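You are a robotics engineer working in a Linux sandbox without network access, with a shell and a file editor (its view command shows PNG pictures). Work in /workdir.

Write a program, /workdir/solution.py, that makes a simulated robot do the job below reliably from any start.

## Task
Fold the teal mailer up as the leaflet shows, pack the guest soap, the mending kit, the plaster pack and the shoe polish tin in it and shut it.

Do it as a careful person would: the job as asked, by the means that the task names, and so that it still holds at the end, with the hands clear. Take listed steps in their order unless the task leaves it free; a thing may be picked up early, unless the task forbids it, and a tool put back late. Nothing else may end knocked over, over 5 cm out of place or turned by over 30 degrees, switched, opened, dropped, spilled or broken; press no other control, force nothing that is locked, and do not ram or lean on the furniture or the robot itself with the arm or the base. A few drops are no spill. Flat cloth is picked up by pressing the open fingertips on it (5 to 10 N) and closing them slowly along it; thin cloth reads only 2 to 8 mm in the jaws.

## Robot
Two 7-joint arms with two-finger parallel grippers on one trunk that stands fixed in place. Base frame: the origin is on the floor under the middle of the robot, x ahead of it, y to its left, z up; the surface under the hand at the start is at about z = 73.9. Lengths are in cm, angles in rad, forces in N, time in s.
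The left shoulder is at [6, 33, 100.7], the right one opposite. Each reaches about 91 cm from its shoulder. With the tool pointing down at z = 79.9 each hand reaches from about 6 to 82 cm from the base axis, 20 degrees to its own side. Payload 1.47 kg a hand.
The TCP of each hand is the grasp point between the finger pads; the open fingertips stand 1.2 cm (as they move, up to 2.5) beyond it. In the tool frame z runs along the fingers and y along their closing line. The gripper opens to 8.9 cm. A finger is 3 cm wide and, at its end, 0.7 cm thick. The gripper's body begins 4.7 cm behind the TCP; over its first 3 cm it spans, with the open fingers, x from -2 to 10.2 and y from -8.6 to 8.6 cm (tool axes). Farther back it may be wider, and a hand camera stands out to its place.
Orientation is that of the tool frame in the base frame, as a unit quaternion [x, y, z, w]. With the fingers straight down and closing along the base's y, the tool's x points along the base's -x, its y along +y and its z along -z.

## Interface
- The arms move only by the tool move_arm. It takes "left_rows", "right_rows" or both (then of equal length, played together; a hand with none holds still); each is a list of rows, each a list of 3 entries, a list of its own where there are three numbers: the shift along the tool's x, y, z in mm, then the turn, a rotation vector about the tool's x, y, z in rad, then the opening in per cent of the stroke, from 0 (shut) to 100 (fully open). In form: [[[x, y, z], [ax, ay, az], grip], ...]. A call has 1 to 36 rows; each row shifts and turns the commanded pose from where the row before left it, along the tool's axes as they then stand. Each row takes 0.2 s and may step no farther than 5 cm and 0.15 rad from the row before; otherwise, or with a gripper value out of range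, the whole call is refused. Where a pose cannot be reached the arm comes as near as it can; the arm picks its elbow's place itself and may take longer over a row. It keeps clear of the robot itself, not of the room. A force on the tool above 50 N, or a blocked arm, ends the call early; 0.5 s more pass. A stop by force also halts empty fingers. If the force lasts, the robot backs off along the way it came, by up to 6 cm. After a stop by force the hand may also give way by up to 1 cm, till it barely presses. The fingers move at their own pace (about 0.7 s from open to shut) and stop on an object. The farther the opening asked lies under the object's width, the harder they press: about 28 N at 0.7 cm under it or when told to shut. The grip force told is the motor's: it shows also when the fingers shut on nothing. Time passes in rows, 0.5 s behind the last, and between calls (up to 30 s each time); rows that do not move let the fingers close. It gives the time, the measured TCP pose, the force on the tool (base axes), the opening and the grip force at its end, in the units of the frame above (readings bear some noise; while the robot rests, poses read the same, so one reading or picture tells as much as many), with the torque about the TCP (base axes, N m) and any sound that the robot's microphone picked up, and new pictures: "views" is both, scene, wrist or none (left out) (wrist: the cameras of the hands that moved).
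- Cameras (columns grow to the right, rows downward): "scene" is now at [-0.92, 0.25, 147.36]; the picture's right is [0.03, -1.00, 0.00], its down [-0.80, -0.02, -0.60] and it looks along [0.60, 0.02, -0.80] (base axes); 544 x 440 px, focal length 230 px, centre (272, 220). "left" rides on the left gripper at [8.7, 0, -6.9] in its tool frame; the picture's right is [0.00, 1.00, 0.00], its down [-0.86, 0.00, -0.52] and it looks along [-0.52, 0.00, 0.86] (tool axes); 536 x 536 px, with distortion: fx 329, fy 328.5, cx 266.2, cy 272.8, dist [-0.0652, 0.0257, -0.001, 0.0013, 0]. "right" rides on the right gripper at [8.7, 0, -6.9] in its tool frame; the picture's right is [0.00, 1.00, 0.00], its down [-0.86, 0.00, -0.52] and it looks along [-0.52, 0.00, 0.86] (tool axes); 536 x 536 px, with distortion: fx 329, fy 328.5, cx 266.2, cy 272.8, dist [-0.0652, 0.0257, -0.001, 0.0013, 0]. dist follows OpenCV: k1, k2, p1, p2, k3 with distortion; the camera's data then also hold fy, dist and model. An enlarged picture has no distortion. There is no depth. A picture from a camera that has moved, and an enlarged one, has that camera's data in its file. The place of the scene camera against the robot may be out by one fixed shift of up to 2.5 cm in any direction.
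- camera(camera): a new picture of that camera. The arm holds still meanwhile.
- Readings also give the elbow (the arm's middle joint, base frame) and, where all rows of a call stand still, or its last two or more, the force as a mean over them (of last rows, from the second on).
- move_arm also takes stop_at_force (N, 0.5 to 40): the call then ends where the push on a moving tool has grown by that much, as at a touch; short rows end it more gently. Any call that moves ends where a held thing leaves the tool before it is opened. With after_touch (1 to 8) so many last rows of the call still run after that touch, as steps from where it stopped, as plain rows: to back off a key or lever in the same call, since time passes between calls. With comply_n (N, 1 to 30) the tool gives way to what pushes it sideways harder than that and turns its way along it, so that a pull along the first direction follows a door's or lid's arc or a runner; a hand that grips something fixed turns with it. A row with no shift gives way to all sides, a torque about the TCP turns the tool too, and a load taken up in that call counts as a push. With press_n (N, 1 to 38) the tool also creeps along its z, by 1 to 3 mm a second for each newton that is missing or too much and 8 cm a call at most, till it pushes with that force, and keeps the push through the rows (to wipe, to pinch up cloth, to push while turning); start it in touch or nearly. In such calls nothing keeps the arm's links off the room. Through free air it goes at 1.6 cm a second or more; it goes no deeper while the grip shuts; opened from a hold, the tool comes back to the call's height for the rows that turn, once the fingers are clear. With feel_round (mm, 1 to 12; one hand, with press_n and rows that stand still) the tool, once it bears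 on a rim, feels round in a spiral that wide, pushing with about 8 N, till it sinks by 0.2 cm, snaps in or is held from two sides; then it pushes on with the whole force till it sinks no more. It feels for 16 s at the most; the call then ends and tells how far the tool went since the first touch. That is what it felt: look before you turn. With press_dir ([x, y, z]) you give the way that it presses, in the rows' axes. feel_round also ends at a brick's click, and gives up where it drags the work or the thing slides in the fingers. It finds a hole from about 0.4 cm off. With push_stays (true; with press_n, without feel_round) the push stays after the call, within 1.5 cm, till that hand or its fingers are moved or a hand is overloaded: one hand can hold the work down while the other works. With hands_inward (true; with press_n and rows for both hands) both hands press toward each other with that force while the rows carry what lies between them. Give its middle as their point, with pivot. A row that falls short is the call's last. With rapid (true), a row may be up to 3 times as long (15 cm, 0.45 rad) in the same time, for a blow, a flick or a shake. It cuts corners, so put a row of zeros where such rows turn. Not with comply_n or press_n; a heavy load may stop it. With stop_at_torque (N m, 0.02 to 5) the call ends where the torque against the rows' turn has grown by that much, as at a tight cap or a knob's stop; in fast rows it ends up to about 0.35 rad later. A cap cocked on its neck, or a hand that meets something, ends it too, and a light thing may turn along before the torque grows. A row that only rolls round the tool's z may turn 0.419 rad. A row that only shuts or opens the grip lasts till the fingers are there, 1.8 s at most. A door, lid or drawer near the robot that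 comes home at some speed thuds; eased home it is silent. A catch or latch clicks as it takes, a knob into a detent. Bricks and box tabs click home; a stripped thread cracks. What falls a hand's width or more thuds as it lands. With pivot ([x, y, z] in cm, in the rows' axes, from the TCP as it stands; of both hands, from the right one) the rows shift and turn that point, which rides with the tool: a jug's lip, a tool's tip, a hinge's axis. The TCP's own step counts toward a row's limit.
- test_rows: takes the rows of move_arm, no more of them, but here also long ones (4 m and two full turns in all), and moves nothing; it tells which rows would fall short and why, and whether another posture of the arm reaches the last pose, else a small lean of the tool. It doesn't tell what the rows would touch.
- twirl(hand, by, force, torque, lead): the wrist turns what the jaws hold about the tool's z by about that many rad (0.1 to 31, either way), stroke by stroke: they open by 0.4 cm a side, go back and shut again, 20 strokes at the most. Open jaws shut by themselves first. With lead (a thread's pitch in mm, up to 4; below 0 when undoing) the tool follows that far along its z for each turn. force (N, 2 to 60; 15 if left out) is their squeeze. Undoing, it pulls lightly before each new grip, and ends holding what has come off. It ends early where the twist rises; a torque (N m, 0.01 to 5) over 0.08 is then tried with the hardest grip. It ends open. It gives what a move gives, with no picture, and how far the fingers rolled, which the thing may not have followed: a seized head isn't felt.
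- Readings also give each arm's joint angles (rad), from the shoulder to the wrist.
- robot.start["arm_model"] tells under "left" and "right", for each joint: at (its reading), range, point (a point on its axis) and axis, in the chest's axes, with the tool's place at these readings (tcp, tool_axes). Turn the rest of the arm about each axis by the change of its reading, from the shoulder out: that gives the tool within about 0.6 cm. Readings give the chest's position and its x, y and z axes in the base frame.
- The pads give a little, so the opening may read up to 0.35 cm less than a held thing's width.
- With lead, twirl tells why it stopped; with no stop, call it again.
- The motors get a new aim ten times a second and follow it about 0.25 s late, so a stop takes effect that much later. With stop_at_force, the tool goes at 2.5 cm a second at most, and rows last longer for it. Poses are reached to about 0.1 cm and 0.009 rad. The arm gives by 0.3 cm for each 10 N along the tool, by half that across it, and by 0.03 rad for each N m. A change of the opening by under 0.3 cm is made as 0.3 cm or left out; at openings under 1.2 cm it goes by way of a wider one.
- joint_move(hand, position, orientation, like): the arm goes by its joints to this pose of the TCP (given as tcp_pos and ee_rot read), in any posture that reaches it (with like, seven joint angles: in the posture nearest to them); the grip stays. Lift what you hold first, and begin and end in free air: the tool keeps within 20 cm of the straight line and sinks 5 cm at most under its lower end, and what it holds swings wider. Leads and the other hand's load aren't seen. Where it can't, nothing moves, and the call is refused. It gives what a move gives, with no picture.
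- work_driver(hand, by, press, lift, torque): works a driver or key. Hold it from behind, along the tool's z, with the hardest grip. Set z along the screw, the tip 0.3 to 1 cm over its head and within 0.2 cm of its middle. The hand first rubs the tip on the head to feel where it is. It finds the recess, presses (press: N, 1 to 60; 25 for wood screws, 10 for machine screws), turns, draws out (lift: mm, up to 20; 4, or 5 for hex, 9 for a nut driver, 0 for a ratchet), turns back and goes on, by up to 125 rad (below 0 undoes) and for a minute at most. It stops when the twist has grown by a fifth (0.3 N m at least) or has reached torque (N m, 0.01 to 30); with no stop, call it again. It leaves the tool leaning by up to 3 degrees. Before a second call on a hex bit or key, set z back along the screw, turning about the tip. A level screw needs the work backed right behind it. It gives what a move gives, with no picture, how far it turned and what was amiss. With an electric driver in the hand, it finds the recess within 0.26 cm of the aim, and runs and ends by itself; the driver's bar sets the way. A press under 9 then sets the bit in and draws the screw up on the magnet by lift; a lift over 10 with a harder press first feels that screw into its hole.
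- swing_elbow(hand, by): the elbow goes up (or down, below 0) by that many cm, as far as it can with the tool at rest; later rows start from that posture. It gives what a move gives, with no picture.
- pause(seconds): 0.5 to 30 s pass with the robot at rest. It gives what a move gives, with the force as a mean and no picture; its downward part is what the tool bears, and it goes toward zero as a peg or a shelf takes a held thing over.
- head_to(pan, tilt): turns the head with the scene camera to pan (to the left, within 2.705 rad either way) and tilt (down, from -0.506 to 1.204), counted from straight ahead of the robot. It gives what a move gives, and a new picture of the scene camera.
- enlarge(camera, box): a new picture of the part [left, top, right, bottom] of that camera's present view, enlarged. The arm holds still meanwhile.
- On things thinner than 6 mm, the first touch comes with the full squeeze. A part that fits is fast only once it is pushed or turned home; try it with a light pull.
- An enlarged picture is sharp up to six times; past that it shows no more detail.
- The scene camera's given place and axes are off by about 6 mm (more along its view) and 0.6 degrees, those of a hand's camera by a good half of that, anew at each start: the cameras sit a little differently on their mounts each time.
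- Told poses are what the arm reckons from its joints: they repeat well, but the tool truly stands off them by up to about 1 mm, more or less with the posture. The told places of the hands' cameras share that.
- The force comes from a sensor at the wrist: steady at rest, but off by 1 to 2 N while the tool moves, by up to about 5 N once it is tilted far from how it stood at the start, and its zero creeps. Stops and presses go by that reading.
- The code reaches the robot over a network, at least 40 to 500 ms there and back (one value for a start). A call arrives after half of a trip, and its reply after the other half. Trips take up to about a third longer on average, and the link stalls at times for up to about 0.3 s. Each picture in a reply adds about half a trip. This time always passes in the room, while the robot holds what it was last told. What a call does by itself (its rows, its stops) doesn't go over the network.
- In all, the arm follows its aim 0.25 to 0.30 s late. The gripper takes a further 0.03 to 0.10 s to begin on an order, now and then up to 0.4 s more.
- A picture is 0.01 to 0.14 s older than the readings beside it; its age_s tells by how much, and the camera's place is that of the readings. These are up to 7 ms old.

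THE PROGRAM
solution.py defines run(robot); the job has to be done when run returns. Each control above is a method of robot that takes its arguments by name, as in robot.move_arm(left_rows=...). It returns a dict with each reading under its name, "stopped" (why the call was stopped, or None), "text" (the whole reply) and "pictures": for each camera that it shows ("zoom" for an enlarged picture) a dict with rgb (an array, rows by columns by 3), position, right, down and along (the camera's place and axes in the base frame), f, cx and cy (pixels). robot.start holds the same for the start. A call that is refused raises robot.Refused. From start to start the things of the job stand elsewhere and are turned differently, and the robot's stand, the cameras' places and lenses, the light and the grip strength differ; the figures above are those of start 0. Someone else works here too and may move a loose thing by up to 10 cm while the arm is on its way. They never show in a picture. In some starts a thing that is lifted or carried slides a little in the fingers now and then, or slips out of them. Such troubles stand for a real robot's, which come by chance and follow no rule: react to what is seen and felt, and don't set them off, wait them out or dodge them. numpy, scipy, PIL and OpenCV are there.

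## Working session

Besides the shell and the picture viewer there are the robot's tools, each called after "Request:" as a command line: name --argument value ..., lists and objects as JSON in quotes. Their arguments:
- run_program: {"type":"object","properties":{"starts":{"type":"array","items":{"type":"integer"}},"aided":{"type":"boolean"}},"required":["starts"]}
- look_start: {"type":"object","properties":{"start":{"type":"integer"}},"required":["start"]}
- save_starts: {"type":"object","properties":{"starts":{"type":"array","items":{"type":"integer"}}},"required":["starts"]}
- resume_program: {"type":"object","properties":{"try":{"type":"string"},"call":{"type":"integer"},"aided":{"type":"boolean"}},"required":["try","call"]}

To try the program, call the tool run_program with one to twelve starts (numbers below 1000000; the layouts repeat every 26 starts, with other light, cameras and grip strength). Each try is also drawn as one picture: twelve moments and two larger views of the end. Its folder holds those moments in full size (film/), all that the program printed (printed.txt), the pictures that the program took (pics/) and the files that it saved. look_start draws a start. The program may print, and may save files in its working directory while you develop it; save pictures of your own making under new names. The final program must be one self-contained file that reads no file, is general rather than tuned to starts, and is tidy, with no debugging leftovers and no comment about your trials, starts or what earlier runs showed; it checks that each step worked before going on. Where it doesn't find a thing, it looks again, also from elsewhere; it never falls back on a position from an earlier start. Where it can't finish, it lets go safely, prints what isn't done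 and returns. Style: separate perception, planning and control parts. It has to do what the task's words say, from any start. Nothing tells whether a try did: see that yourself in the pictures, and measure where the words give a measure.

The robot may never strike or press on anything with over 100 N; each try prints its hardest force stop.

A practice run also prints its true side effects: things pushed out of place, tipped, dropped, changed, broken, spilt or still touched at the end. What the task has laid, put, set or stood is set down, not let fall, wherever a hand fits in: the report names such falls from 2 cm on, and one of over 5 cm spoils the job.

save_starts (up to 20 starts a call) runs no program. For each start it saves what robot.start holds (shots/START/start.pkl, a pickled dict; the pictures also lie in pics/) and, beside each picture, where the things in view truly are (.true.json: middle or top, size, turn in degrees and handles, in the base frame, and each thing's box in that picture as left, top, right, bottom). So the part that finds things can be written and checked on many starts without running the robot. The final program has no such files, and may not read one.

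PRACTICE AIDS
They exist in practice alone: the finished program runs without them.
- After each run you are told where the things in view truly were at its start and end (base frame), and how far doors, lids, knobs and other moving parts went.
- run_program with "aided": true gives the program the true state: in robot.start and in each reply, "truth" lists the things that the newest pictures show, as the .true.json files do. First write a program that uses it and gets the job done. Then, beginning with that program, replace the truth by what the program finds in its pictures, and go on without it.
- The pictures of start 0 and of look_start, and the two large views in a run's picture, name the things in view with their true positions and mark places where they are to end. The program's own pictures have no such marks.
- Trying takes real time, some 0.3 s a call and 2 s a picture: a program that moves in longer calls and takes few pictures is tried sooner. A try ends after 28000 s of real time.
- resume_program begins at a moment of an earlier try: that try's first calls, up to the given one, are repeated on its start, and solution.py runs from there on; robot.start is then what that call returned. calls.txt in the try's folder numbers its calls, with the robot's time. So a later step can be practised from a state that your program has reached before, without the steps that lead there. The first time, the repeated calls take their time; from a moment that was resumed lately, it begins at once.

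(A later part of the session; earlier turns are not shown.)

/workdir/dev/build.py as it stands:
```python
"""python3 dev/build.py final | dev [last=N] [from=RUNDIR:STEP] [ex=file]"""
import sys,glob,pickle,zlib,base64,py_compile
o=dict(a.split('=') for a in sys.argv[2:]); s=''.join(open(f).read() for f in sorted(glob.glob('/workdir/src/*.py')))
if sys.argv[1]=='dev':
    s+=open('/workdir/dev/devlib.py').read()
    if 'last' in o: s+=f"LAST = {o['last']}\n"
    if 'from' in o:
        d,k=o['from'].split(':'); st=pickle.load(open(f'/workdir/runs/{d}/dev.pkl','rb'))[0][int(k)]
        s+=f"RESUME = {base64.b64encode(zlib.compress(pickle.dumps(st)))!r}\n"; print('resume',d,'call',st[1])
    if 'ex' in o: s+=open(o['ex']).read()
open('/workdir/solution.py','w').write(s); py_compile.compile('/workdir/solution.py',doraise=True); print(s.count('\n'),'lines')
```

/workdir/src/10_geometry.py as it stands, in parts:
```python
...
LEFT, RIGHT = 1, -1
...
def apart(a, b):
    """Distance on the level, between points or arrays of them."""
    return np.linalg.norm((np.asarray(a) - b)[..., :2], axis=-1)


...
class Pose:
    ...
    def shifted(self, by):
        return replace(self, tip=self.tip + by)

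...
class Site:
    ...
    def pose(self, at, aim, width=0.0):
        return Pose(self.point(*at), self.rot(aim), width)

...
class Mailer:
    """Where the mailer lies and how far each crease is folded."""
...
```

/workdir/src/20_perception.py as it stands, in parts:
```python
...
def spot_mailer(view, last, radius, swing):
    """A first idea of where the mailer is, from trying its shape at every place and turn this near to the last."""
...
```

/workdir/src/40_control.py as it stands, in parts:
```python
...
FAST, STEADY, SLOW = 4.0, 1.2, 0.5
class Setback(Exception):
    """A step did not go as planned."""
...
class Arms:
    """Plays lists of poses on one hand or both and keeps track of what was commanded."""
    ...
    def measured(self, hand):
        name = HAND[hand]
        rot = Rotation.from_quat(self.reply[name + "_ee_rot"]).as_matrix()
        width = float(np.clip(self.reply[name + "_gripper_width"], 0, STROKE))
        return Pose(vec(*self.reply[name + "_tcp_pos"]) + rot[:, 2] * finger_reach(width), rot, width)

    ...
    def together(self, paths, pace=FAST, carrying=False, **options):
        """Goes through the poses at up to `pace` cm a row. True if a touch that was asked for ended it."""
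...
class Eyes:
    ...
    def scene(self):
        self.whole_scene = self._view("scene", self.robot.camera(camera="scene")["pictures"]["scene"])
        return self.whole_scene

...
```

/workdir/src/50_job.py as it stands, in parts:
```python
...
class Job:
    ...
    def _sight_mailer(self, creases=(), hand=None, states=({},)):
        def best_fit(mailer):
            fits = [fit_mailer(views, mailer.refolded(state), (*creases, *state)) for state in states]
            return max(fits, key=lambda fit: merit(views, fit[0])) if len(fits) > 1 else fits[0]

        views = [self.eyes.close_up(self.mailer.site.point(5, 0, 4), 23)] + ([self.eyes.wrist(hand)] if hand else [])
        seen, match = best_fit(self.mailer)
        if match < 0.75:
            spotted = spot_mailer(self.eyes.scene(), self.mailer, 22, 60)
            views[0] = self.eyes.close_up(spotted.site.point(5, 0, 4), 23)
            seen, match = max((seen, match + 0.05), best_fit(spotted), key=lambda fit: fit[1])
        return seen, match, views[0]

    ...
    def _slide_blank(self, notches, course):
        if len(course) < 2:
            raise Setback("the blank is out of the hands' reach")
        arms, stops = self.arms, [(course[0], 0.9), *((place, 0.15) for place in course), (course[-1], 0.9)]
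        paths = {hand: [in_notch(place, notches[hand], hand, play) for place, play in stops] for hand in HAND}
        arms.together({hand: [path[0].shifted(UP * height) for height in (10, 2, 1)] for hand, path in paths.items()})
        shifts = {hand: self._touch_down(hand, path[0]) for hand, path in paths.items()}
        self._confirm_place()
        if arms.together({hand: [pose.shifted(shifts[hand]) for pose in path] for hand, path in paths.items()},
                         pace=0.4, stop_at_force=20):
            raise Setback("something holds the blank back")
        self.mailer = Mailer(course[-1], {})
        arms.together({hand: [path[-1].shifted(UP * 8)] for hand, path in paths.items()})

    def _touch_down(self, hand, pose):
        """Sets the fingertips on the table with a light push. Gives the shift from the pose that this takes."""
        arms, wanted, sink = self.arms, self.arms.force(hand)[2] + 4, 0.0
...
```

View /tmp/ends062.png

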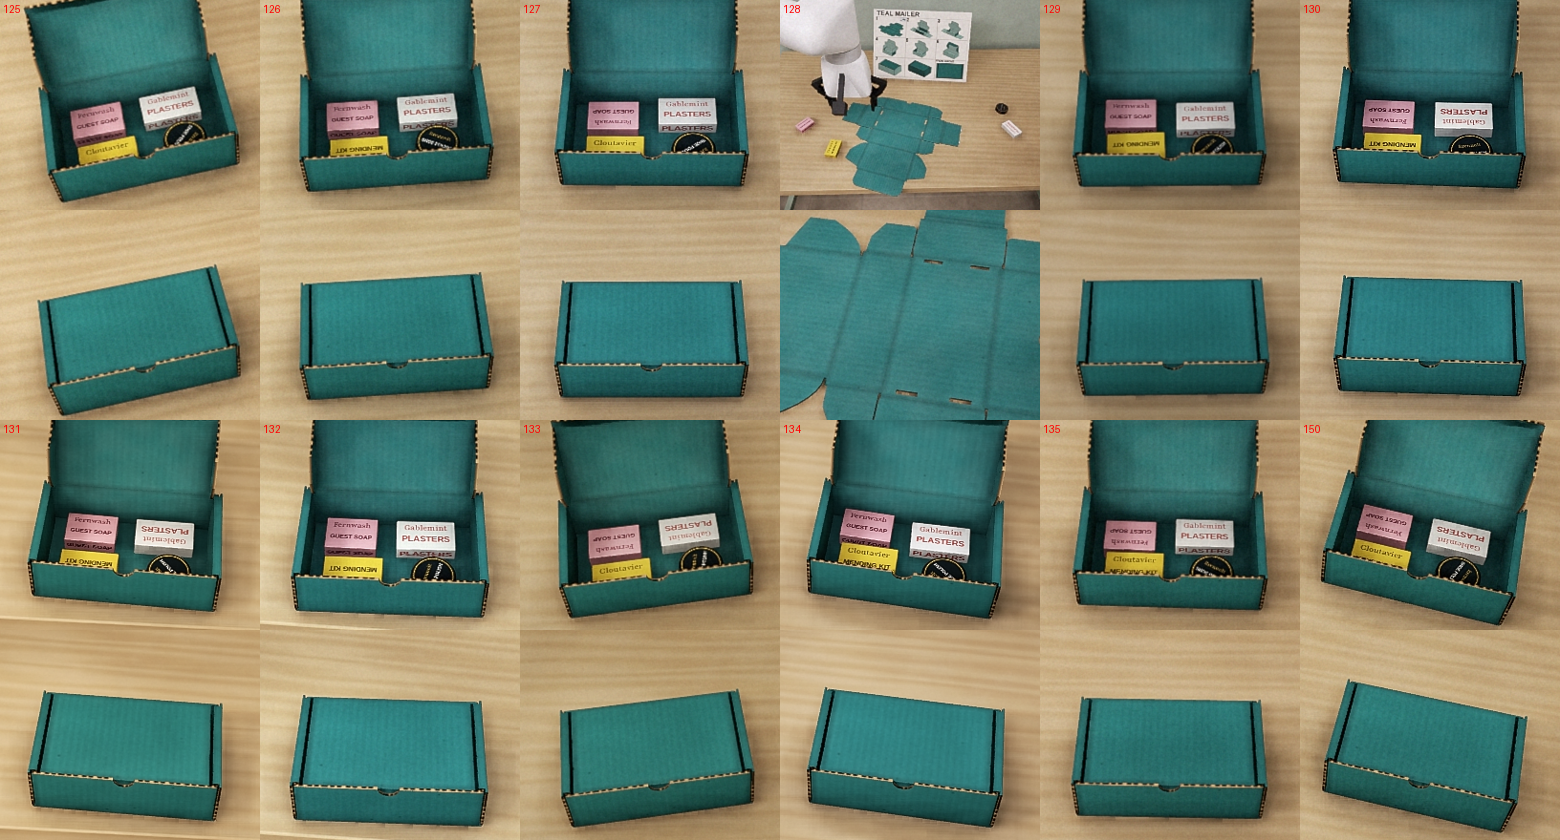

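```bash
cd /workdir && python3 - <<'E'
p='src/50_job.py'; s=open(p).read()
old='''        if match < 0.75:
            spotted = spot_mailer(self.eyes.scene(), self.mailer, 22, 60)
'''
new='''        if match < 0.75:
            spotted = spot_mailer(self.eyes.scene(), self.mailer, *((22, 60) if self.mailer.folds else (45, 180)))
'''
assert old in s
s=s.replace(old,new)
open(p,'w').write(s)
E
grep -n "class Mailer" -A40 src/10_geometry.py | head -90; grep -n "STATES\b.*=" -A4 src/3*.py; python3 dev/build.py dev last=1
```

```text
262:class Mailer:
263-    """Where the mailer lies and how far each crease is folded."""
264-    site: Site
265-    folds: dict
266-
267-    @property
268-    def walled(self):
269-        return all(self.folds.get(("outer", side), 0) > 80 for side in HAND)
270-
271-    def encloses(self, point):
272-        return self.walled and np.all(np.abs(self.site.local(point)[:2]) < (6.2, 10.4))
273-
274-    def moved(self, x, y, yaw):
275-        return replace(self, site=Site(self.site.origin + vec(x, y, 0), self.site.yaw + yaw))
276-
277-    def refolded(self, changes):
278-        return replace(self, folds={**self.folds, **changes})
279-
280-    def frames(self):
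281-        yaw = turn(UP, self.site.yaw)
282-        return {name: (yaw @ rot, self.site.origin + yaw @ shift)
283-                for name, (rot, shift) in panel_frames(self.folds).items()}
284-
285-    def faces(self, eye=UP * 1000):
286-        """The outline of each panel on the side that is turned to the eye."""
287-        return [np.insert(PANELS[name].outline, 2, CARD * ((eye - shift) @ rot[:, 2] > 0), axis=1) @ rot.T + shift
288-                for name, (rot, shift) in self.frames().items()]
289-
290-    def cloud(self):
291-        """Points all over the card."""
292-        rings = [(np.insert(RIMS[name][0] * part + RIMS[name][0].mean(axis=0) * (1 - part), 2, CARD / 2, axis=1), frame)
293-                 for name, frame in self.frames().items() for part in (1.0, 0.65, 0.3)]
294-        return np.vstack([ring @ rot.T + shift for ring, (rot, shift) in rings])
295-
296-
297-@dataclass(frozen=True)
298-class Place(Site):
299-    """The frame under a good, with u along it. After a fall the good may stand on its narrow side."""
300-    standing: bool = False
301-
302-
src/35_folding.py:6:FRONT_STATES = [{"front": wall, ("front ear", LEFT): ears, ("front ear", RIGHT): ears}
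src/35_folding.py-7-                for wall, ears in ((80, -15), (40, 0), (0, 0))]
src/35_folding.py:8:BACK_STATES = [{"front": 75, "floor": floor, "back": back, "lid": lid}
src/35_folding.py-9-               for floor, back, lid in ((0, 60, -13), (0, 30, 0), (25, 25, 0), (0, 0, 0))]
src/35_folding.py:10:LID_STATES = [{"lid": lid, "tuck": tuck}
src/35_folding.py-11-              for lid, tuck in ((-12, 55), (-12, 0), (15, 65), (50, 60), (70, 105), (90, 90))]
src/35_folding.py-12-
src/35_folding.py-13-
src/35_folding.py-14-def side_states(hand):
2190 lines
```

Request:
run_program --starts '[128,154]' --aided true

```text
start 128: the program ran to its end; ended at 167 s after 62 calls; force stops 0; side effects: none; picture: runs/063_start128/film.png
truly, at the start (base frame, cm): teal mailer middle [62.5, 4.5, 74.4], turned 74.0 degrees; guest soap middle [60.7, 40.1, 75.1], turned -38.0 degrees; teal mailer inside top [62.1, 4.6, 74.5], turned 74.0 degrees; mending kit middle [50.5, 27.3, 75.1], turned -7.0 degrees; plaster pack middle [59.2, -36.3, 75.1], turned 29.0 degrees; shoe polish tin middle [69.4, -35.5, 75.1], turned 156.0 degrees; teal mailer tuck flap middle [38.7, 11.1, 74.4], turned to -0.0 degrees (shut 90.0, open 0.0); teal mailer lid middle [46.4, 8.9, 74.4], turned to -0.0 degrees (shut 90.0, open 0.0); teal mailer right lid wing middle [49.2, 19.3, 74.4], turned to 0.0 degrees (shut 90.0, open 0.0); teal mailer back wall middle [54.3, 6.7, 74.4], turned to -0.0 degrees (shut 90.0, open 0.0); teal mailer right back ear middle [57.6, 17.9, 74.4], turned to 0.0 degrees (shut 90.0, open 0.0); teal mailer left lid wing middle [43.5, -1.3, 74.4], turned to 0.0 degrees (shut 90.0, open 0.0); teal mailer left back ear middle [51.4, -4.5, 74.4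], turned to 0.0 degrees (shut 90.0, open 0.0); teal mailer right outer wall middle [65.9, 16.7, 74.4], turned to -0.0 degrees (shut 90.0, open 0.0); teal mailer right wall top middle [66.8, 19.9, 74.4], turned to 0.0 degrees (shut 90.0, open 0.0); teal mailer right inner wall middle [67.7, 23.1, 74.4], turned to 0.0 degrees (shut 90.0, open 0.0)
truly, at the end (base frame, cm): teal mailer middle [44.4, -0.2, 74.4], turned -88.0 degrees; guest soap middle [60.7, 40.1, 75.1], turned -38.0 degrees; teal mailer inside top [44.8, -0.2, 74.6], turned -88.0 degrees; mending kit middle [49.3, 35.9, 75.1], turned -7.0 degrees; plaster pack middle [59.2, -36.3, 75.1], turned 29.0 degrees; shoe polish tin middle [69.4, -35.5, 75.1], turned 156.0 degrees; teal mailer right inner wall middle [45.1, -19.5, 74.4], turned to -0.0 degrees (shut 90.0, open 0.0); teal mailer left inner wall middle [43.7, 19.2, 74.4], turned to 0.0 degrees (shut 90.0, open 0.0); teal mailer right wall top middle [45.0, -16.2, 74.4], turned to 0.0 degrees (shut 90.0, open 0.0); teal mailer left wall top middle [43.9, 15.9, 74.4], turned to -0.0 degrees (shut 90.0, open 0.0); teal mailer right outer wall middle [44.9, -12.8, 74.4], turned to 0.0 degrees (shut 90.0, open 0.0); teal mailer left outer wall middle [44.0, 12.5, 74.4], turned to 0.0 degrees (shut 90.0, open 0.0); teal mailer left back ear middle [52.3, 11.7, 74.4], turned to 0.0 degrees (shut 90.0, open 0.0); teal mailer right back ear middle [53.2, -11.5, 74.4], turned to 0.0 degrees (shut 90.0, open 0.0); teal mailer left lid wing middle [60.8, 11.1, 74.4], turned to 0.0 degrees (shut 90.0, open 0.0); teal mailer right front ear middle [36.5, -12.1, 74.4], turned to -0.0 degrees (shut 90.0, open 0.0)
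truly, parts that move: teal mailer tuck flap turns from 90 (shut) to 0 (open) degrees: -0 at the start, -0 to -0 on the way, 0 at the end; teal mailer lid turns from 90 (shut) to 0 (open) degrees: -0 at the start, -0 to -0 on the way, 0 at the end; teal mailer right lid wing turns from 90 (shut) to 0 (open) degrees: 0 at the start, 0 to 0.1 on the way, 0.1 at the end; teal mailer back wall turns from 90 (shut) to 0 (open) degrees: -0 at the start, -0 to -0 on the way, -0 at the end; teal mailer right back ear turns from 90 (shut) to 0 (open) degrees: 0 at the start, 0 to 0 on the way, 0 at the end; teal mailer left lid wing turns from 90 (shut) to 0 (open) degrees: 0 at the start, 0 to 0 on the way, 0 at the end; teal mailer left back ear turns from 90 (shut) to 0 (open) degrees: 0 at the start, 0 to 0 on the way, 0 at the end; teal mailer right outer wall turns from 90 (shut) to 0 (open) degrees: -0 at the start, -0 to -0 on the way, 0 at the end

start 154: the program ran to its end; ended at 162 s after 68 calls; force stops 0; side effects: none; picture: runs/063_start154/film.png
truly, at the start (base frame, cm): teal mailer middle [62.5, 4.5, 73.2], turned 74.0 degrees; guest soap middle [60.7, 40.1, 73.9], turned -38.0 degrees; teal mailer inside top [62.1, 4.6, 73.3], turned 74.0 degrees; mending kit middle [50.5, 27.3, 73.9], turned -7.0 degrees; plaster pack middle [59.2, -36.3, 73.9], turned 29.0 degrees; shoe polish tin middle [69.4, -35.5, 73.9], turned 156.0 degrees; teal mailer right back ear middle [57.6, 17.9, 73.2], turned to 0.0 degrees (shut 90.0, open 0.0); teal mailer right wall top middle [66.8, 19.9, 73.2], turned to 0.0 degrees (shut 90.0, open 0.0); teal mailer right inner wall middle [67.7, 23.1, 73.2], turned to 0.0 degrees (shut 90.0,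 open 0.0); teal mailer right outer wall middle [65.9, 16.7, 73.2], turned to -0.0 degrees (shut 90.0, open 0.0); teal mailer right lid wing middle [49.2, 19.3, 73.2], turned to 0.0 degrees (shut 90.0, open 0.0); teal mailer right front ear middle [73.6, 13.4, 73.2], turned to -0.0 degrees (shut 90.0, open 0.0); teal mailer back wall middle [54.3, 6.7, 73.2], turned to -0.0 degrees (shut 90.0, open 0.0); teal mailer lid middle [46.4, 8.9, 73.2], turned to -0.0 degrees (shut 90.0, open 0.0); teal mailer front wall middle [70.6, 2.2, 73.2], turned to 0.0 degrees (shut 90.0, open 0.0); teal mailer tuck flap middle [38.7, 11.1, 73.2], turned to -0.0 degrees (shut 90.0, open 0.0)
truly, at the end (base frame, cm): teal mailer middle [44.4, -0.1, 73.2], turned -88.0 degrees; guest soap middle [60.7, 40.1, 73.9], turned -38.0 degrees; teal mailer inside top [44.8, -0.1, 73.3], turned -88.0 degrees; mending kit middle [49.8, 36.1, 73.9], turned -7.0 degrees; plaster pack middle [59.2, -36.3, 73.9], turned 29.0 degrees; shoe polish tin middle [69.4, -35.5, 73.9], turned 156.0 degrees; teal mailer right inner wall middle [44.9, -19.5, 73.2], turned to -0.0 degrees (shut 90.0, open 0.0); teal mailer left inner wall middle [43.8, 19.2, 73.2], turned to 0.0 degrees (shut 90.0, open 0.0); teal mailer right wall top middle [44.8, -16.1, 73.2], turned to 0.0 degrees (shut 90.0, open 0.0); teal mailer left wall top middle [43.9, 15.9, 73.2], turned to -0.0 degrees (shut 90.0, open 0.0); teal mailer right outer wall middle [44.7, -12.8, 73.2], turned to -0.0 degrees (shut 90.0, open 0.0); teal mailer left outer wall middle [44.0, 12.5, 73.2], turned to 0.0 degrees (shut 90.0, open 0.0); teal mailer left back ear middle [52.4, 11.7, 73.2], turned to 0.0 degrees (shut 90.0, open 0.0); teal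 mailer right back ear middle [53.0, -11.5, 73.2], turned to 0.0 degrees (shut 90.0, open 0.0); teal mailer left lid wing middle [60.9, 11.0, 73.2], turned to 0.0 degrees (shut 90.0, open 0.0); teal mailer right front ear middle [36.4, -12.0, 73.2], turned to 0.0 degrees (shut 90.0, open 0.0)
truly, parts that move: teal mailer right back ear turns from 90 (shut) to 0 (open) degrees: 0 at the start, 0 to 0 on the way, 0 at the end; teal mailer right wall top turns from 90 (shut) to 0 (open) degrees: 0 at the start, 0 to 0 on the way, 0 at the end; teal mailer right inner wall turns from 90 (shut) to 0 (open) degrees: 0 at the start, 0 to 0 on the way, -0 at the end; teal mailer right outer wall turns from 90 (shut) to 0 (open) degrees: -0 at the start, -0 to -0 on the way, -0 at the end; teal mailer right lid wing turns from 90 (shut) to 0 (open) degrees: 0 at the start, 0 to 0 on the way, 0 at the end; teal mailer right front ear turns from 90 (shut) to 0 (open) degrees: -0 at the start, -0 to -0 on the way, 0 at the end; teal mailer back wall turns from 90 (shut) to 0 (open) degrees: -0 at the start, -0 to -0 on the way, -0 at the end; teal mailer lid turns from 90 (shut) to 0 (open) degrees: -0 at the start, -0 to -0 on the way, 0 at the end
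```

```bash
cd /workdir && dev/t 063_start128 1 | grep -n "slide\|touch" ; echo; dev/t 063_start154 1 | grep "slide"; grep "_slide_blank" runs/063_start128/trace.txt | sed -n 2,5p | cut -c1-600; sed -n 1,90p dev/devlib.py
```

```text
11:35  _slide_blank:662 M[62.5,4.4,74.4]y164t0  
12:36  _touch_down:675 M[62.5,4.4,74.4]y164t0  
13:37  _touch_down:675 lF-1,0,3w0.00 M[62.5,4.4,74.4]y164t0  
14:38  _touch_down:675 lF-1,0,3w0.00 M[62.5,4.4,74.4]y164t0  
15:39  _touch_down:675 lF-1,0,3w0.00 rF0,0,2w0.00 M[62.5,4.4,74.4]y164t0  
16:40  _touch_down:675 lF-1,0,3w0.00 rF-1,0,4w0.00 M[62.5,4.4,74.4]y164t0  
18:42  _slide_blank:665 lF-2,0,3w0.00 rF3,0,5w0.00 M[59.2,1.4,74.4]y134t0  
19:43  _slide_blank:665 lF-1,1,3w0.00 rF2,-2,5w0.00 M[54.5,-0.7,74.4]y98t0  
20:44  _slide_blank:665 M[53.3,-1.1,74.4]y72t0  
21:45  _slide_blank:669 M[53.3,-1.1,74.4]y72t0  
26:50  _slide_blank:662 M[53.3,-1.1,74.4]y72t0  
27:51  _touch_down:675 lF-2,0,3w0.00 M[53.3,-1.1,74.4]y72t0  
28:52  _touch_down:675 lF-1,1,3w0.00 M[53.3,-1.1,74.4]y72t0  
29:53  _touch_down:675 lF-1,1,4w0.00 rF-2,0,4w0.00 M[53.3,-1.1,74.4]y72t0  
31:55  _slide_blank:665 lF-2,-1,4w0.00 rF3,0,5w0.00 M[49.7,-0.9,74.4]y48t0  
32:56  _slide_blank:665 lF-3,1,4w0.00 rF3,0,5w0.00 M[46.1,-0.5,74.4]y18t0  
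33:57  _slide_blank:665 lF-1,0,3w0.00 rF3,4,8w0.00 M[44.4,-0.2,74.4]y2t0  
34:58  _slide_blank:669 M[44.4,-0.2,74.4]y2t0  

40  _slide_blank:662 M[62.6,4.4,73.2]y164t0  
47  _slide_blank:665 lF-2,0,3w0.00 rF2,-1,3w0.00 M[58.9,1.5,73.2]y134t0  
48  _slide_blank:665 lF-1,2,2w0.00 rF1,-2,4w0.00 M[54.2,-0.4,73.2]y99t0  
49  _slide_blank:665 lF-3,-1,4w0.00 M[53.0,-0.8,73.2]y73t0  
50  _slide_blank:669 M[53.0,-0.8,73.2]y73t0  
55  _slide_blank:662 M[53.0,-0.8,73.2]y73t0  
61  _slide_blank:665 lF-2,-2,3w0.00 rF2,1,4w0.00 M[49.6,-0.7,73.2]y48t0  
62  _slide_blank:665 lF-2,1,3w0.00 rF4,-1,6w0.00 M[46.0,-0.5,73.2]y17t0  
63  _slide_blank:665 lF-2,-2,3w0.00 rF3,3,7w0.00 M[44.4,-0.1,73.2]y2t0  
64  _slide_blank:669 M[44.4,-0.1,73.2]y2t0  
42 s1 move _slide_blank:1665 t98 lF-2,0,3w0.00 rF3,0,5w0.00 M[59.2,1.4,74.4]y134t0   ## [-1.9,-0.7,2.1,2.2,0.9,0.8,0.9][51.69,24.89,76.68]g22 [-0.2,0.5,0.6,2.1,-0.5,0.7,1.9][53.1,-14.32,76.68]g22 ## gu[60.7,40.1,75.1]y-38t0 me[49.3,35.9,75.1]y-7t0 pl[59.2,-36.3,75.1]y29t0 sh[69.4,-35.5,75.1]y156t0 ## [0.08,-0.0,0.08] [0.03,-0.03,0.13]
43 s1 move _slide_blank:1665 t106 lF-1,1,3w0.00 rF2,-2,5w0.00 M[54.5,-0.7,74.4]y98t0   ## [-2.2,-0.9,2.2,1.8,0.9,1.0,1.0][61.93,22.75,76.68]g22 [-0.2,0.3,0.8,2.4,-0.4,0.5,1.9][40.17,-9.88,76.68]g23 ## gu[60.7,40.1,75.1]y-38t0 me[49.3,35.9,75.1]y-7t0 pl[59.2,-36.3,75.1]y29t0 sh[69.4,-35.5,75.1]y156t0 ## [0.18,-0.01,0.08] [-0.11,-0.01,0.13]
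44 s1 move _slide_blank:1665 t114 lF0,0,0w0.00 rF0,0,0w0.00 M[53.3,-1.1,74.4]y72t0   ## [-2.3,-1.1,2.3,1.4,0.9,1.0,1.1][71.32,16.82,76.72]g22 [-0.0,0.4,0.8,2.4,-0.5,0.5,2.0][35.21,-2.59,76.55]g22 ## gu[60.7,40.1,75.1]y-38t0 me[49.3,35.9,75.1]y-7t0 pl[59.2,-36.3,75.1]y29t0 sh[69.4,-35.5,75.1]y156t0 ## [0.13,0.05,0.06] [-0.19,0.0,0.0]
45 s1 move _slide_blank:1669 t116 lF0,0,0w0.00 rF0,0,0w0.00 M[53.3,-1.1,74.4]y72t0   ## [-2.3,-1.0,2.2,1.3,0.9,1.1,1.1][71.27,16.84,84.81]g22 [-0.3,0.1,1.1,2.4,-0.1,0.7,1.7][35.25,-2.58,84.63]g23 ## gu[60.7,40.1,75.1]y-38t0 me[49.3,35.9,75.1]y-7t0 pl[59.2,-36.3,75.1]y29t0 sh[69.4,-35.5,75.1]y156t0 ## [0.08,0.07,0.06] [-0.15,0.01,-0.06]


# ---------------- dev only ----------------
import time as _time, os as _os, pickle as _pickle
np.set_printoptions(precision=1, suppress=True, linewidth=200)
OFFLINE = False
_NAMES = {'front wall': 'front', 'back wall': 'back', 'lid': 'lid', 'tuck flap': 'tuck'}
_SHORT = {'front': 'F', 'back': 'B', 'lid': 'LID', 'tuck': 'TUCK', 'floor': 'FL'}
for _s, _n in ((LEFT, 'left'), (RIGHT, 'right')):
    for _a, _b, _c in (('inner wall', 'inner', 'IN'), ('wall top', 'top', 'TOP'), ('outer wall', 'outer', 'OUT'), ('front ear', 'front ear', 'FE'), ('back ear', 'back ear', 'BE'), ('lid wing', 'wing', 'W')):
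        _NAMES[_n + ' ' + _a] = (_b, _s); _SHORT[_b, _s] = _n[0] + _c
def truth_folds(r):
    return {_NAMES[t['name'][12:]]: t['now'] for t in r.get('truth') or [] if 'now' in t and t['name'][12:] in _NAMES}
def fold_str(f):
    return ' '.join(sorted(f"{_SHORT[k]}={v:.0f}" for k, v in f.items() if abs(v) >= 1.5))
def truth_thing(r, name):
    return next((t for t in r.get('truth') or [] if t['name'] == name), None)
def truth_line(r):
    m = truth_thing(r, 'teal mailer')
    return (f"M{m['centre']}y{m['yaw'] + 90:.0f}t{m['tilt']} ".replace(', ', ',') if m else '') + fold_str(truth_folds(r))
def truth_site(r, z=None):
    m = truth_thing(r, 'teal mailer')
    return Site(vec(m['centre'][0], m['centre'][1], m['foot_top_z'][0] if z is None else z), wrap(m['yaw'] + 90))
def extra_text(r):
    return [l[:300].replace("out of reach, approached as far as the arm can","OOR").replace("the force on the tool changed by as much as was asked","TOUCH") for l in r['text'].split('\n') if not l.startswith(('time_s', 'left_', 'right_', 'chest', 'head', 'stops so far', 'left joints', 'right joints'))]
import sys as _sys, base64 as _b64, zlib as _zlib, traceback as _tb, dataclasses as _dc
def plain(x):
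    if _dc.is_dataclass(x): return ('@', type(x).__name__, [plain(getattr(x, f.name)) for f in _dc.fields(x)])
    if isinstance(x, dict): return ('@', 'dict', [(plain(k), plain(v)) for k, v in x.items()])
    return x
def unplain(x):
    if isinstance(x, tuple) and len(x) == 3 and isinstance(x[0], str) and x[0] == '@':
        return {unplain(k): unplain(v) for k, v in x[2]} if x[1] == 'dict' else globals()[x[1]](*map(unplain, x[2]))
    return x
class Spy:
    """counts calls, writes trace.txt and the data of each picture"""
    def __init__(s, robot): s.r = robot; s.start = robot.start; s.Refused = robot.Refused; s.n = 0; s.out = open('trace.txt', 'w'); s.pics = []; s.job = None; s.step = 0; s.last = robot.start; s.known = {}
    def __getattr__(s, name):
        def call(**k):
            where = [f'{f.name}:{f.lineno}' for f in _tb.extract_stack() if hasattr(Job, f.name)]
            r = getattr(s.r, name)(**k); s.n += 1; s.last = r; s.known.update(truth_folds(r))
            line = f"{s.n} s{s.step} {name[:4]} {where[-1] if where else ''} t{r.get('time_s', 0):.0f} "
            if 'left_force' in r and name not in ('camera', 'enlarge'):
                line += ' '.join(f"{n[0]}F{','.join(f'{x:.0f}' for x in r[n + '_force'])}w{r[n + '_gripper_width']:.2f}" for n in ('left', 'right')).replace('-0,', '0,').replace('-0w', '0w') + ' '
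            line += truth_line(r) + ' ' + ' '.join(extra_text(r) if name not in ('camera', 'enlarge') else [])
            if 'left_force' in r: line += ' ## ' + ' '.join(str(np.round(r[n + '_joint angles'], 1).tolist()) + str(r[n + '_tcp_pos']) + f"g{r[n + '_grip_force']:.0f}" for n in ('left', 'right')).replace(', ', ',')
            line += ' ## ' + ' '.join(f"{g.name[:2]}{t['centre']}y{t['yaw']:.0f}t{t['tilt']}".replace(', ', ',') for g in GOODS for t in [truth_thing(r, g.name)] if t)
            if name == 'move_arm': line += ' ## ' + ' '.join(str(np.round(vec(*r[HAND[h] + '_tcp_pos']) - s.job.arms.pose[h].tcp, 2).tolist()).replace(' ', '') for h in HAND)
            s.out.write(line + '\n'); s.out.flush()
            for cam, p in (r.get('pictures') or {}).items():
                j = s.job
                s.pics.append(dict(call=s.n, step=s.step, where=where, camera='scene' if cam == 'zoom' else cam, hands=plain({h: j.arms.measured(h) for h in HAND}), elbows={h: j.arms.elbow(h) for h in HAND}, errors=dict(j.eyes.errors), wood=dict(j.eyes.wood), mailer=plain(j.mailer), truth=r.get('truth'), known=dict(s.known)))
            return r
        return call
def job_state(job):
    return plain({'job': {k: v for k, v in vars(job).items() if k not in ('arms', 'eyes')}, 'eyes': {'errors': job.eyes.errors, 'wood': job.eyes.wood}})
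RESUME = None; LAST = 99; AFTER = None
def run(robot):
    global SPY
    SPY = spy = Spy(robot); job = spy.job = Job(spy); first = 0; states = {}
    if RESUME:
        first, spy.n, st = _pickle.loads(_zlib.decompress(_b64.b64decode(RESUME))); st = unplain(st)
        vars(job).update(st['job']); vars(job.eyes).update(st['eyes']); job.eyes.scene()
    try:
        for i, (name, step, *sts) in enumerate(steps_of(job)):
            if i < first: continue
            spy.step = i; states[i] = (i, spy.n, job_state(job))
            if i > LAST: break
            ok = job.attempt(step, *sts) if hasattr(job, 'attempt') else step() or True
            m = job.mailer
            if m: spy.out.write(f"== {i} {name}: {m.site.origin[:2]} y{m.site.yaw:.1f} {fold_str({k: v for k, v in m.folds.items() if v != 90 and v != 88})} | {truth_line(spy.last)}\n")
            if AFTER: AFTER(job, i)
            if not ok: print('GAVE UP', i, name); break
        else: print('finished')
    except Setback as e: print('SETBACK', spy.step, e)
    finally: _pickle.dump((states, spy.pics), open('dev.pkl', 'wb')); spy.out.flush()
_fit_mailer = fit_mailer; SPY = None
def fit_mailer(views, guess, creases=()):
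    t = _time.time(); m, match = _fit_mailer(views, guess, creases)
    if SPY and (match > 0.8 or not creases):
        t0 = truth_thing(SPY.last, 'teal mailer')
        off = f"d{m.site.origin[0] - t0['centre'][0]:.1f},{m.site.origin[1] - t0['centre'][1]:.1f},{wrap(m.site.yaw - t0['yaw'] - 90):.0f}" if t0 else f'{m.site.origin[:2]}y{m.site.yaw:.0f}'
        SPY.out.write(f"{SPY.n} s{SPY.step} fit{len(views)} m{match:.2f} {off} " + ' '.join(f"{_SHORT[c]}={m.folds[c]:.0f}({SPY.known.get(c, 0):.0f})" for c in creases) + f" {_time.time() - t:.1f}s\n")
    return m, match
```

```bash
cd /workdir && python3 - <<'E'
p='src/50_job.py'; s=open(p).read()
s=s.replace("*((22, 60) if self.mailer.folds else (45, 180)))","22, 60)")
old='''        if arms.together({hand: [pose.shifted(shifts[hand]) for pose in path] for hand, path in paths.items()},
                         pace=0.4, stop_at_force=20):
            raise Setback("something holds the blank back")
        self.mailer = Mailer(course[-1], {})
'''
new='''        try:
            if arms.together({hand: [pose.shifted(shifts[hand]) for pose in path] for hand, path in paths.items()},
                             pace=0.4, stop_at_force=20):
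                raise Setback("something holds the blank back")
        finally:
            gaps = sum(apart([pose.tip for pose in path], arms.measured(hand).tip) for hand, path in paths.items())
            self.mailer = Mailer(stops[gaps.argmin()][0], {})
'''
assert old in s
s=s.replace(old,new)
open(p,'w').write(s)
E
grep -n "^def apart" -A4 src/10_geometry.py; diff /tmp/src_bak9/50_job.py src/50_job.py; cat ex/faults.py; cat ex/f3.py; cat ex/f1.py
```

```text
45:def apart(a, b):
46-    """Distance on the level, between points or arrays of them."""
47-    return np.linalg.norm((np.asarray(a) - b)[..., :2], axis=-1)
48-
49-
278,281c278,284
<         if arms.together({hand: [pose.shifted(shifts[hand]) for pose in path] for hand, path in paths.items()},
<                          pace=0.4, stop_at_force=20):
<             raise Setback("something holds the blank back")
<         self.mailer = Mailer(course[-1], {})
---
>         try:
>             if arms.together({hand: [pose.shifted(shifts[hand]) for pose in path] for hand, path in paths.items()},
>                              pace=0.4, stop_at_force=20):
>                 raise Setback("something holds the blank back")
>         finally:
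>             gaps = sum(apart([pose.tip for pose in path], arms.measured(hand).tip) for hand, path in paths.items())
>             self.mailer = Mailer(stops[gaps.argmin()][0], {})

# ---- dev: deliberate mistakes, to practise the recovery ----
def _plan():
    c = truth_thing(SPY.start, 'teal mailer')['centre']
    return PLANS[min(PLANS, key=lambda k: np.hypot(k[0] - c[0], k[1] - c[1]))]
def _due(kind):
    p = _plan(); f = p.get(SPY.step)
    if f and f[0] == kind: del p[SPY.step]; print('FAULT', SPY.step, f, 'call', SPY.n); return f
_together, _attempt = Arms.together, Job.attempt
def _tg(s, paths, pace=FAST, **o):
    where = [f.name for f in _tb.extract_stack() if hasattr(Job, f.name)][-1]; h = next(iter(paths)); P = paths[h]; job = SPY.job
    if where == 'pack' and pace == 2.5:
        if f := _due('drop'):
            side = job.mailer.site.on(h); z = side.local(P[-1].tip)[2]
            _together(s, {h: [*P[:4], replace(P[-1], tip=side.point(f[1], f[2], z))]}, pace, **o)
            _together(s, {h: [s.pose[h].opened(8.5)] * 2}); raise Setback('fault')
        if f := _due('stand'):
            up = s.pose[h].shifted(UP * 5); ax = up.rot[:, 1]
            t = max((up.turned(up.tip, ax, a) for a in (84, -84)), key=lambda p: -p.rot[2, 2])
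            _together(s, {h: [up, t]}); _together(s, {h: [t.shifted(-UP * 5)]}, SLOW, stop_at_force=4)
            _together(s, {h: [s.pose[h].opened(8.5)] * 2}); raise Setback('fault')
    f = _plan().get(SPY.step)
    if f and f[0] == 'cut' and where == f[1] and len(P) >= f[2] and (len(f) < 5 or f[4] == h) and _due('cut'):
        _together(s, {k: v[:f[3]] for k, v in paths.items()}, pace, **o); raise Setback('fault')
    return _together(s, paths, pace, **o)
Arms.together = _tg
def attempt(job, *a):
    if f := _due('move'):
        m = job.mailer; job._take(LEFT, front_grip, 4)
        job.arms.go(LEFT, front_grip(job.mailer.moved(*f[1:]), LEFT), pace=STEADY); job._unpinch(LEFT); job.rest(); job.mailer = m
    return _attempt(job, *a)
Job.attempt = attempt

# ---- dev: the back ear is left out of the pinch once ----
_ears_grip, _cbw, _seen = ears_grip, Job._confirm_back_wall, []
def _mode():
    c = truth_thing(SPY.start, 'teal mailer'); return 'late' if c['centre'][1] > 3 else 'early'
def ears_grip(mailer, hand):
    g = _ears_grip(mailer, hand)
    return g if _seen else g.shifted(mailer.site.direction(-1.0, 0, 0))
def cbw(job):
    first = not _seen; _seen.append(1)
    if first: print('FAULT', _mode(), SPY.n)
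    if not (first and _mode() == 'late'): _cbw(job)
Job._confirm_back_wall = cbw
PLANS = {
 (50.7, -9.6): {4: ('move', 5, 6, 0), 10: ('drop', -2.8, 5), 13: ('cut', '_approach', 9, 5)},
 (43.4, 10.9): {6: ('cut', '_roll_side', 3, 1), 11: ('drop', -2.8, 14), 13: ('move', 4, -7, 0)},
 (49.5, -8.6): {7: ('move', 6, -4, 10), 8: ('cut', '_fold_wing', 12, 6, LEFT), 9: ('drop', -1, 4.5), 12: ('drop', -2.8, 6)},
 (58.1, 2.7): {7: ('cut', '_click_home', 5, 2), 10: ('move', 3, -6, -8), 11: ('stand',)},
 (54.3, 11.4): {3: ('cut', 'fold_back_wall', 15, 8), 5: ('cut', '_fold_ear', 12, 6), 9: ('stand',), 10: ('drop', -2.8, 9.5), 11: ('drop', -2.8, 11)},
}
```

```bash
cd /workdir && cat > ex/f4.py <<'E'

# ---- dev: the first slide is cut short ----
_together, _cut = Arms.together, []
def _tg(s, paths, pace=FAST, **o):
    if o.get('stop_at_force') == 20 and not _cut:
        _cut.append(1); n = len(paths[LEFT]); print('FAULT', n, SPY.n)
        _together(s, {k: v[:int(n * 0.9)] for k, v in paths.items()}, pace, **o); return True
    return _together(s, paths, pace, **o)
Arms.together = _tg
E
python3 dev/build.py dev last=2 ex=ex/f4.py
```

```text
2202 lines
```

Request:
run_program --starts '[128]' --aided true

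```text
start 128: the program ran to its end; ended at 213 s after 85 calls; force stops 0; side effects: none; picture: runs/064_start128/film.png
truly, at the start (base frame, cm): teal mailer middle [62.5, 4.5, 74.4], turned 74.0 degrees; guest soap middle [60.7, 40.1, 75.1], turned -38.0 degrees; teal mailer inside top [62.1, 4.6, 74.5], turned 74.0 degrees; mending kit middle [50.5, 27.3, 75.1], turned -7.0 degrees; plaster pack middle [59.2, -36.3, 75.1], turned 29.0 degrees; shoe polish tin middle [69.4, -35.5, 75.1], turned 156.0 degrees; teal mailer tuck flap middle [38.7, 11.1, 74.4], turned to -0.0 degrees (shut 90.0, open 0.0); teal mailer lid middle [46.4, 8.9, 74.4], turned to -0.0 degrees (shut 90.0, open 0.0); teal mailer right lid wing middle [49.2, 19.3, 74.4], turned to 0.0 degrees (shut 90.0, open 0.0); teal mailer back wall middle [54.3, 6.7, 74.4], turned to -0.0 degrees (shut 90.0, open 0.0); teal mailer right back ear middle [57.6, 17.9, 74.4], turned to 0.0 degrees (shut 90.0, open 0.0); teal mailer left lid wing middle [43.5, -1.3, 74.4], turned to 0.0 degrees (shut 90.0, open 0.0); teal mailer left back ear middle [51.4, -4.5, 74.4], turned to 0.0 degrees (shut 90.0, open 0.0); teal mailer right outer wall middle [65.9, 16.7, 74.4], turned to -0.0 degrees (shut 90.0, open 0.0); teal mailer right wall top middle [66.8, 19.9, 74.4], turned to 0.0 degrees (shut 90.0, open 0.0); teal mailer right inner wall middle [67.7, 23.1, 74.4], turned to 0.0 degrees (shut 90.0, open 0.0)
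truly, at the end (base frame, cm): teal mailer middle [44.5, -0.3, 74.4], turned -88.0 degrees; guest soap middle [60.7, 40.1, 75.1], turned -38.0 degrees; teal mailer inside top [44.9, -0.2, 74.6], turned -88.0 degrees; mending kit middle [49.2, 36.0, 75.1], turned -7.0 degrees; plaster pack middle [59.2, -36.3, 75.1], turned 29.0 degrees; shoe polish tin middle [69.4, -35.5, 75.1], turned 156.0 degrees; teal mailer right inner wall middle [45.1, -19.6, 74.4], turned to 0.2 degrees (shut 90.0, open 0.0); teal mailer left inner wall middle [43.9, 19.1, 74.4], turned to 0.3 degrees (shut 90.0, open 0.0); teal mailer right wall top middle [45.0, -16.3, 74.4], turned to 0.2 degrees (shut 90.0, open 0.0); teal mailer left wall top middle [44.0, 15.8, 74.4], turned to 0.3 degrees (shut 90.0, open 0.0); teal mailer right outer wall middle [44.8, -12.9, 74.4], turned to 0.0 degrees (shut 90.0, open 0.0); teal mailer left outer wall middle [44.1, 12.4, 74.4], turned to 0.0 degrees (shut 90.0, open 0.0); teal mailer left back ear middle [52.4, 11.6, 74.4], turned to 0.0 degrees (shut 90.0, open 0.0); teal mailer right front ear middle [38.4, -12.0, 77.2], turned to -10.4 degrees (shut 90.0, open 0.0); teal mailer right back ear middle [53.1, -11.6, 74.4], turned to 0.0 degrees (shut 90.0, open 0.0); teal mailer left front ear middle [37.7, 11.1, 77.2], turned to -10.4 degrees (shut 90.0, open 0.0)
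truly, parts that move: teal mailer tuck flap turns from 90 (shut) to 0 (open) degrees: -0 at the start, -0 to -0 on the way, 0 at the end; teal mailer lid turns from 90 (shut) to 0 (open) degrees: -0 at the start, -0 to 0.5 on the way, 0.1 at the end; teal mailer right lid wing turns from 90 (shut) to 0 (open) degrees: 0 at the start, 0 to 0.4 on the way, 0.4 at the end; teal mailer back wall turns from 90 (shut) to 0 (open) degrees: -0 at the start, -0.3 to -0 on the way, 0 at the end; teal mailer right back ear turns from 90 (shut) to 0 (open) degrees: 0 at the start, 0 to 0 on the way, 0 at the end; teal mailer left lid wing turns from 90 (shut) to 0 (open) degrees: 0 at the start, 0 to 0.4 on the way, 0.4 at the end; teal mailer left back ear turns from 90 (shut) to 0 (open) degrees: 0 at the start, 0 to 0.9 on the way, 0 at the end; teal mailer right outer wall turns from 90 (shut) to 0 (open) degrees: -0 at the start, -0 to 0.1 on the way, 0 at the end
FAULT 27 42
Setback: something holds the blank back
```

```bash
cd /workdir && python3 dev/build.py final && python3 dev/unused.py && awk 'length>120' solution.py; cp solution.py old/solution_065.py; rm -rf /tmp/src_bak10; cp -r src /tmp/src_bak10
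```

```text
2108 lines
undefined set()
```

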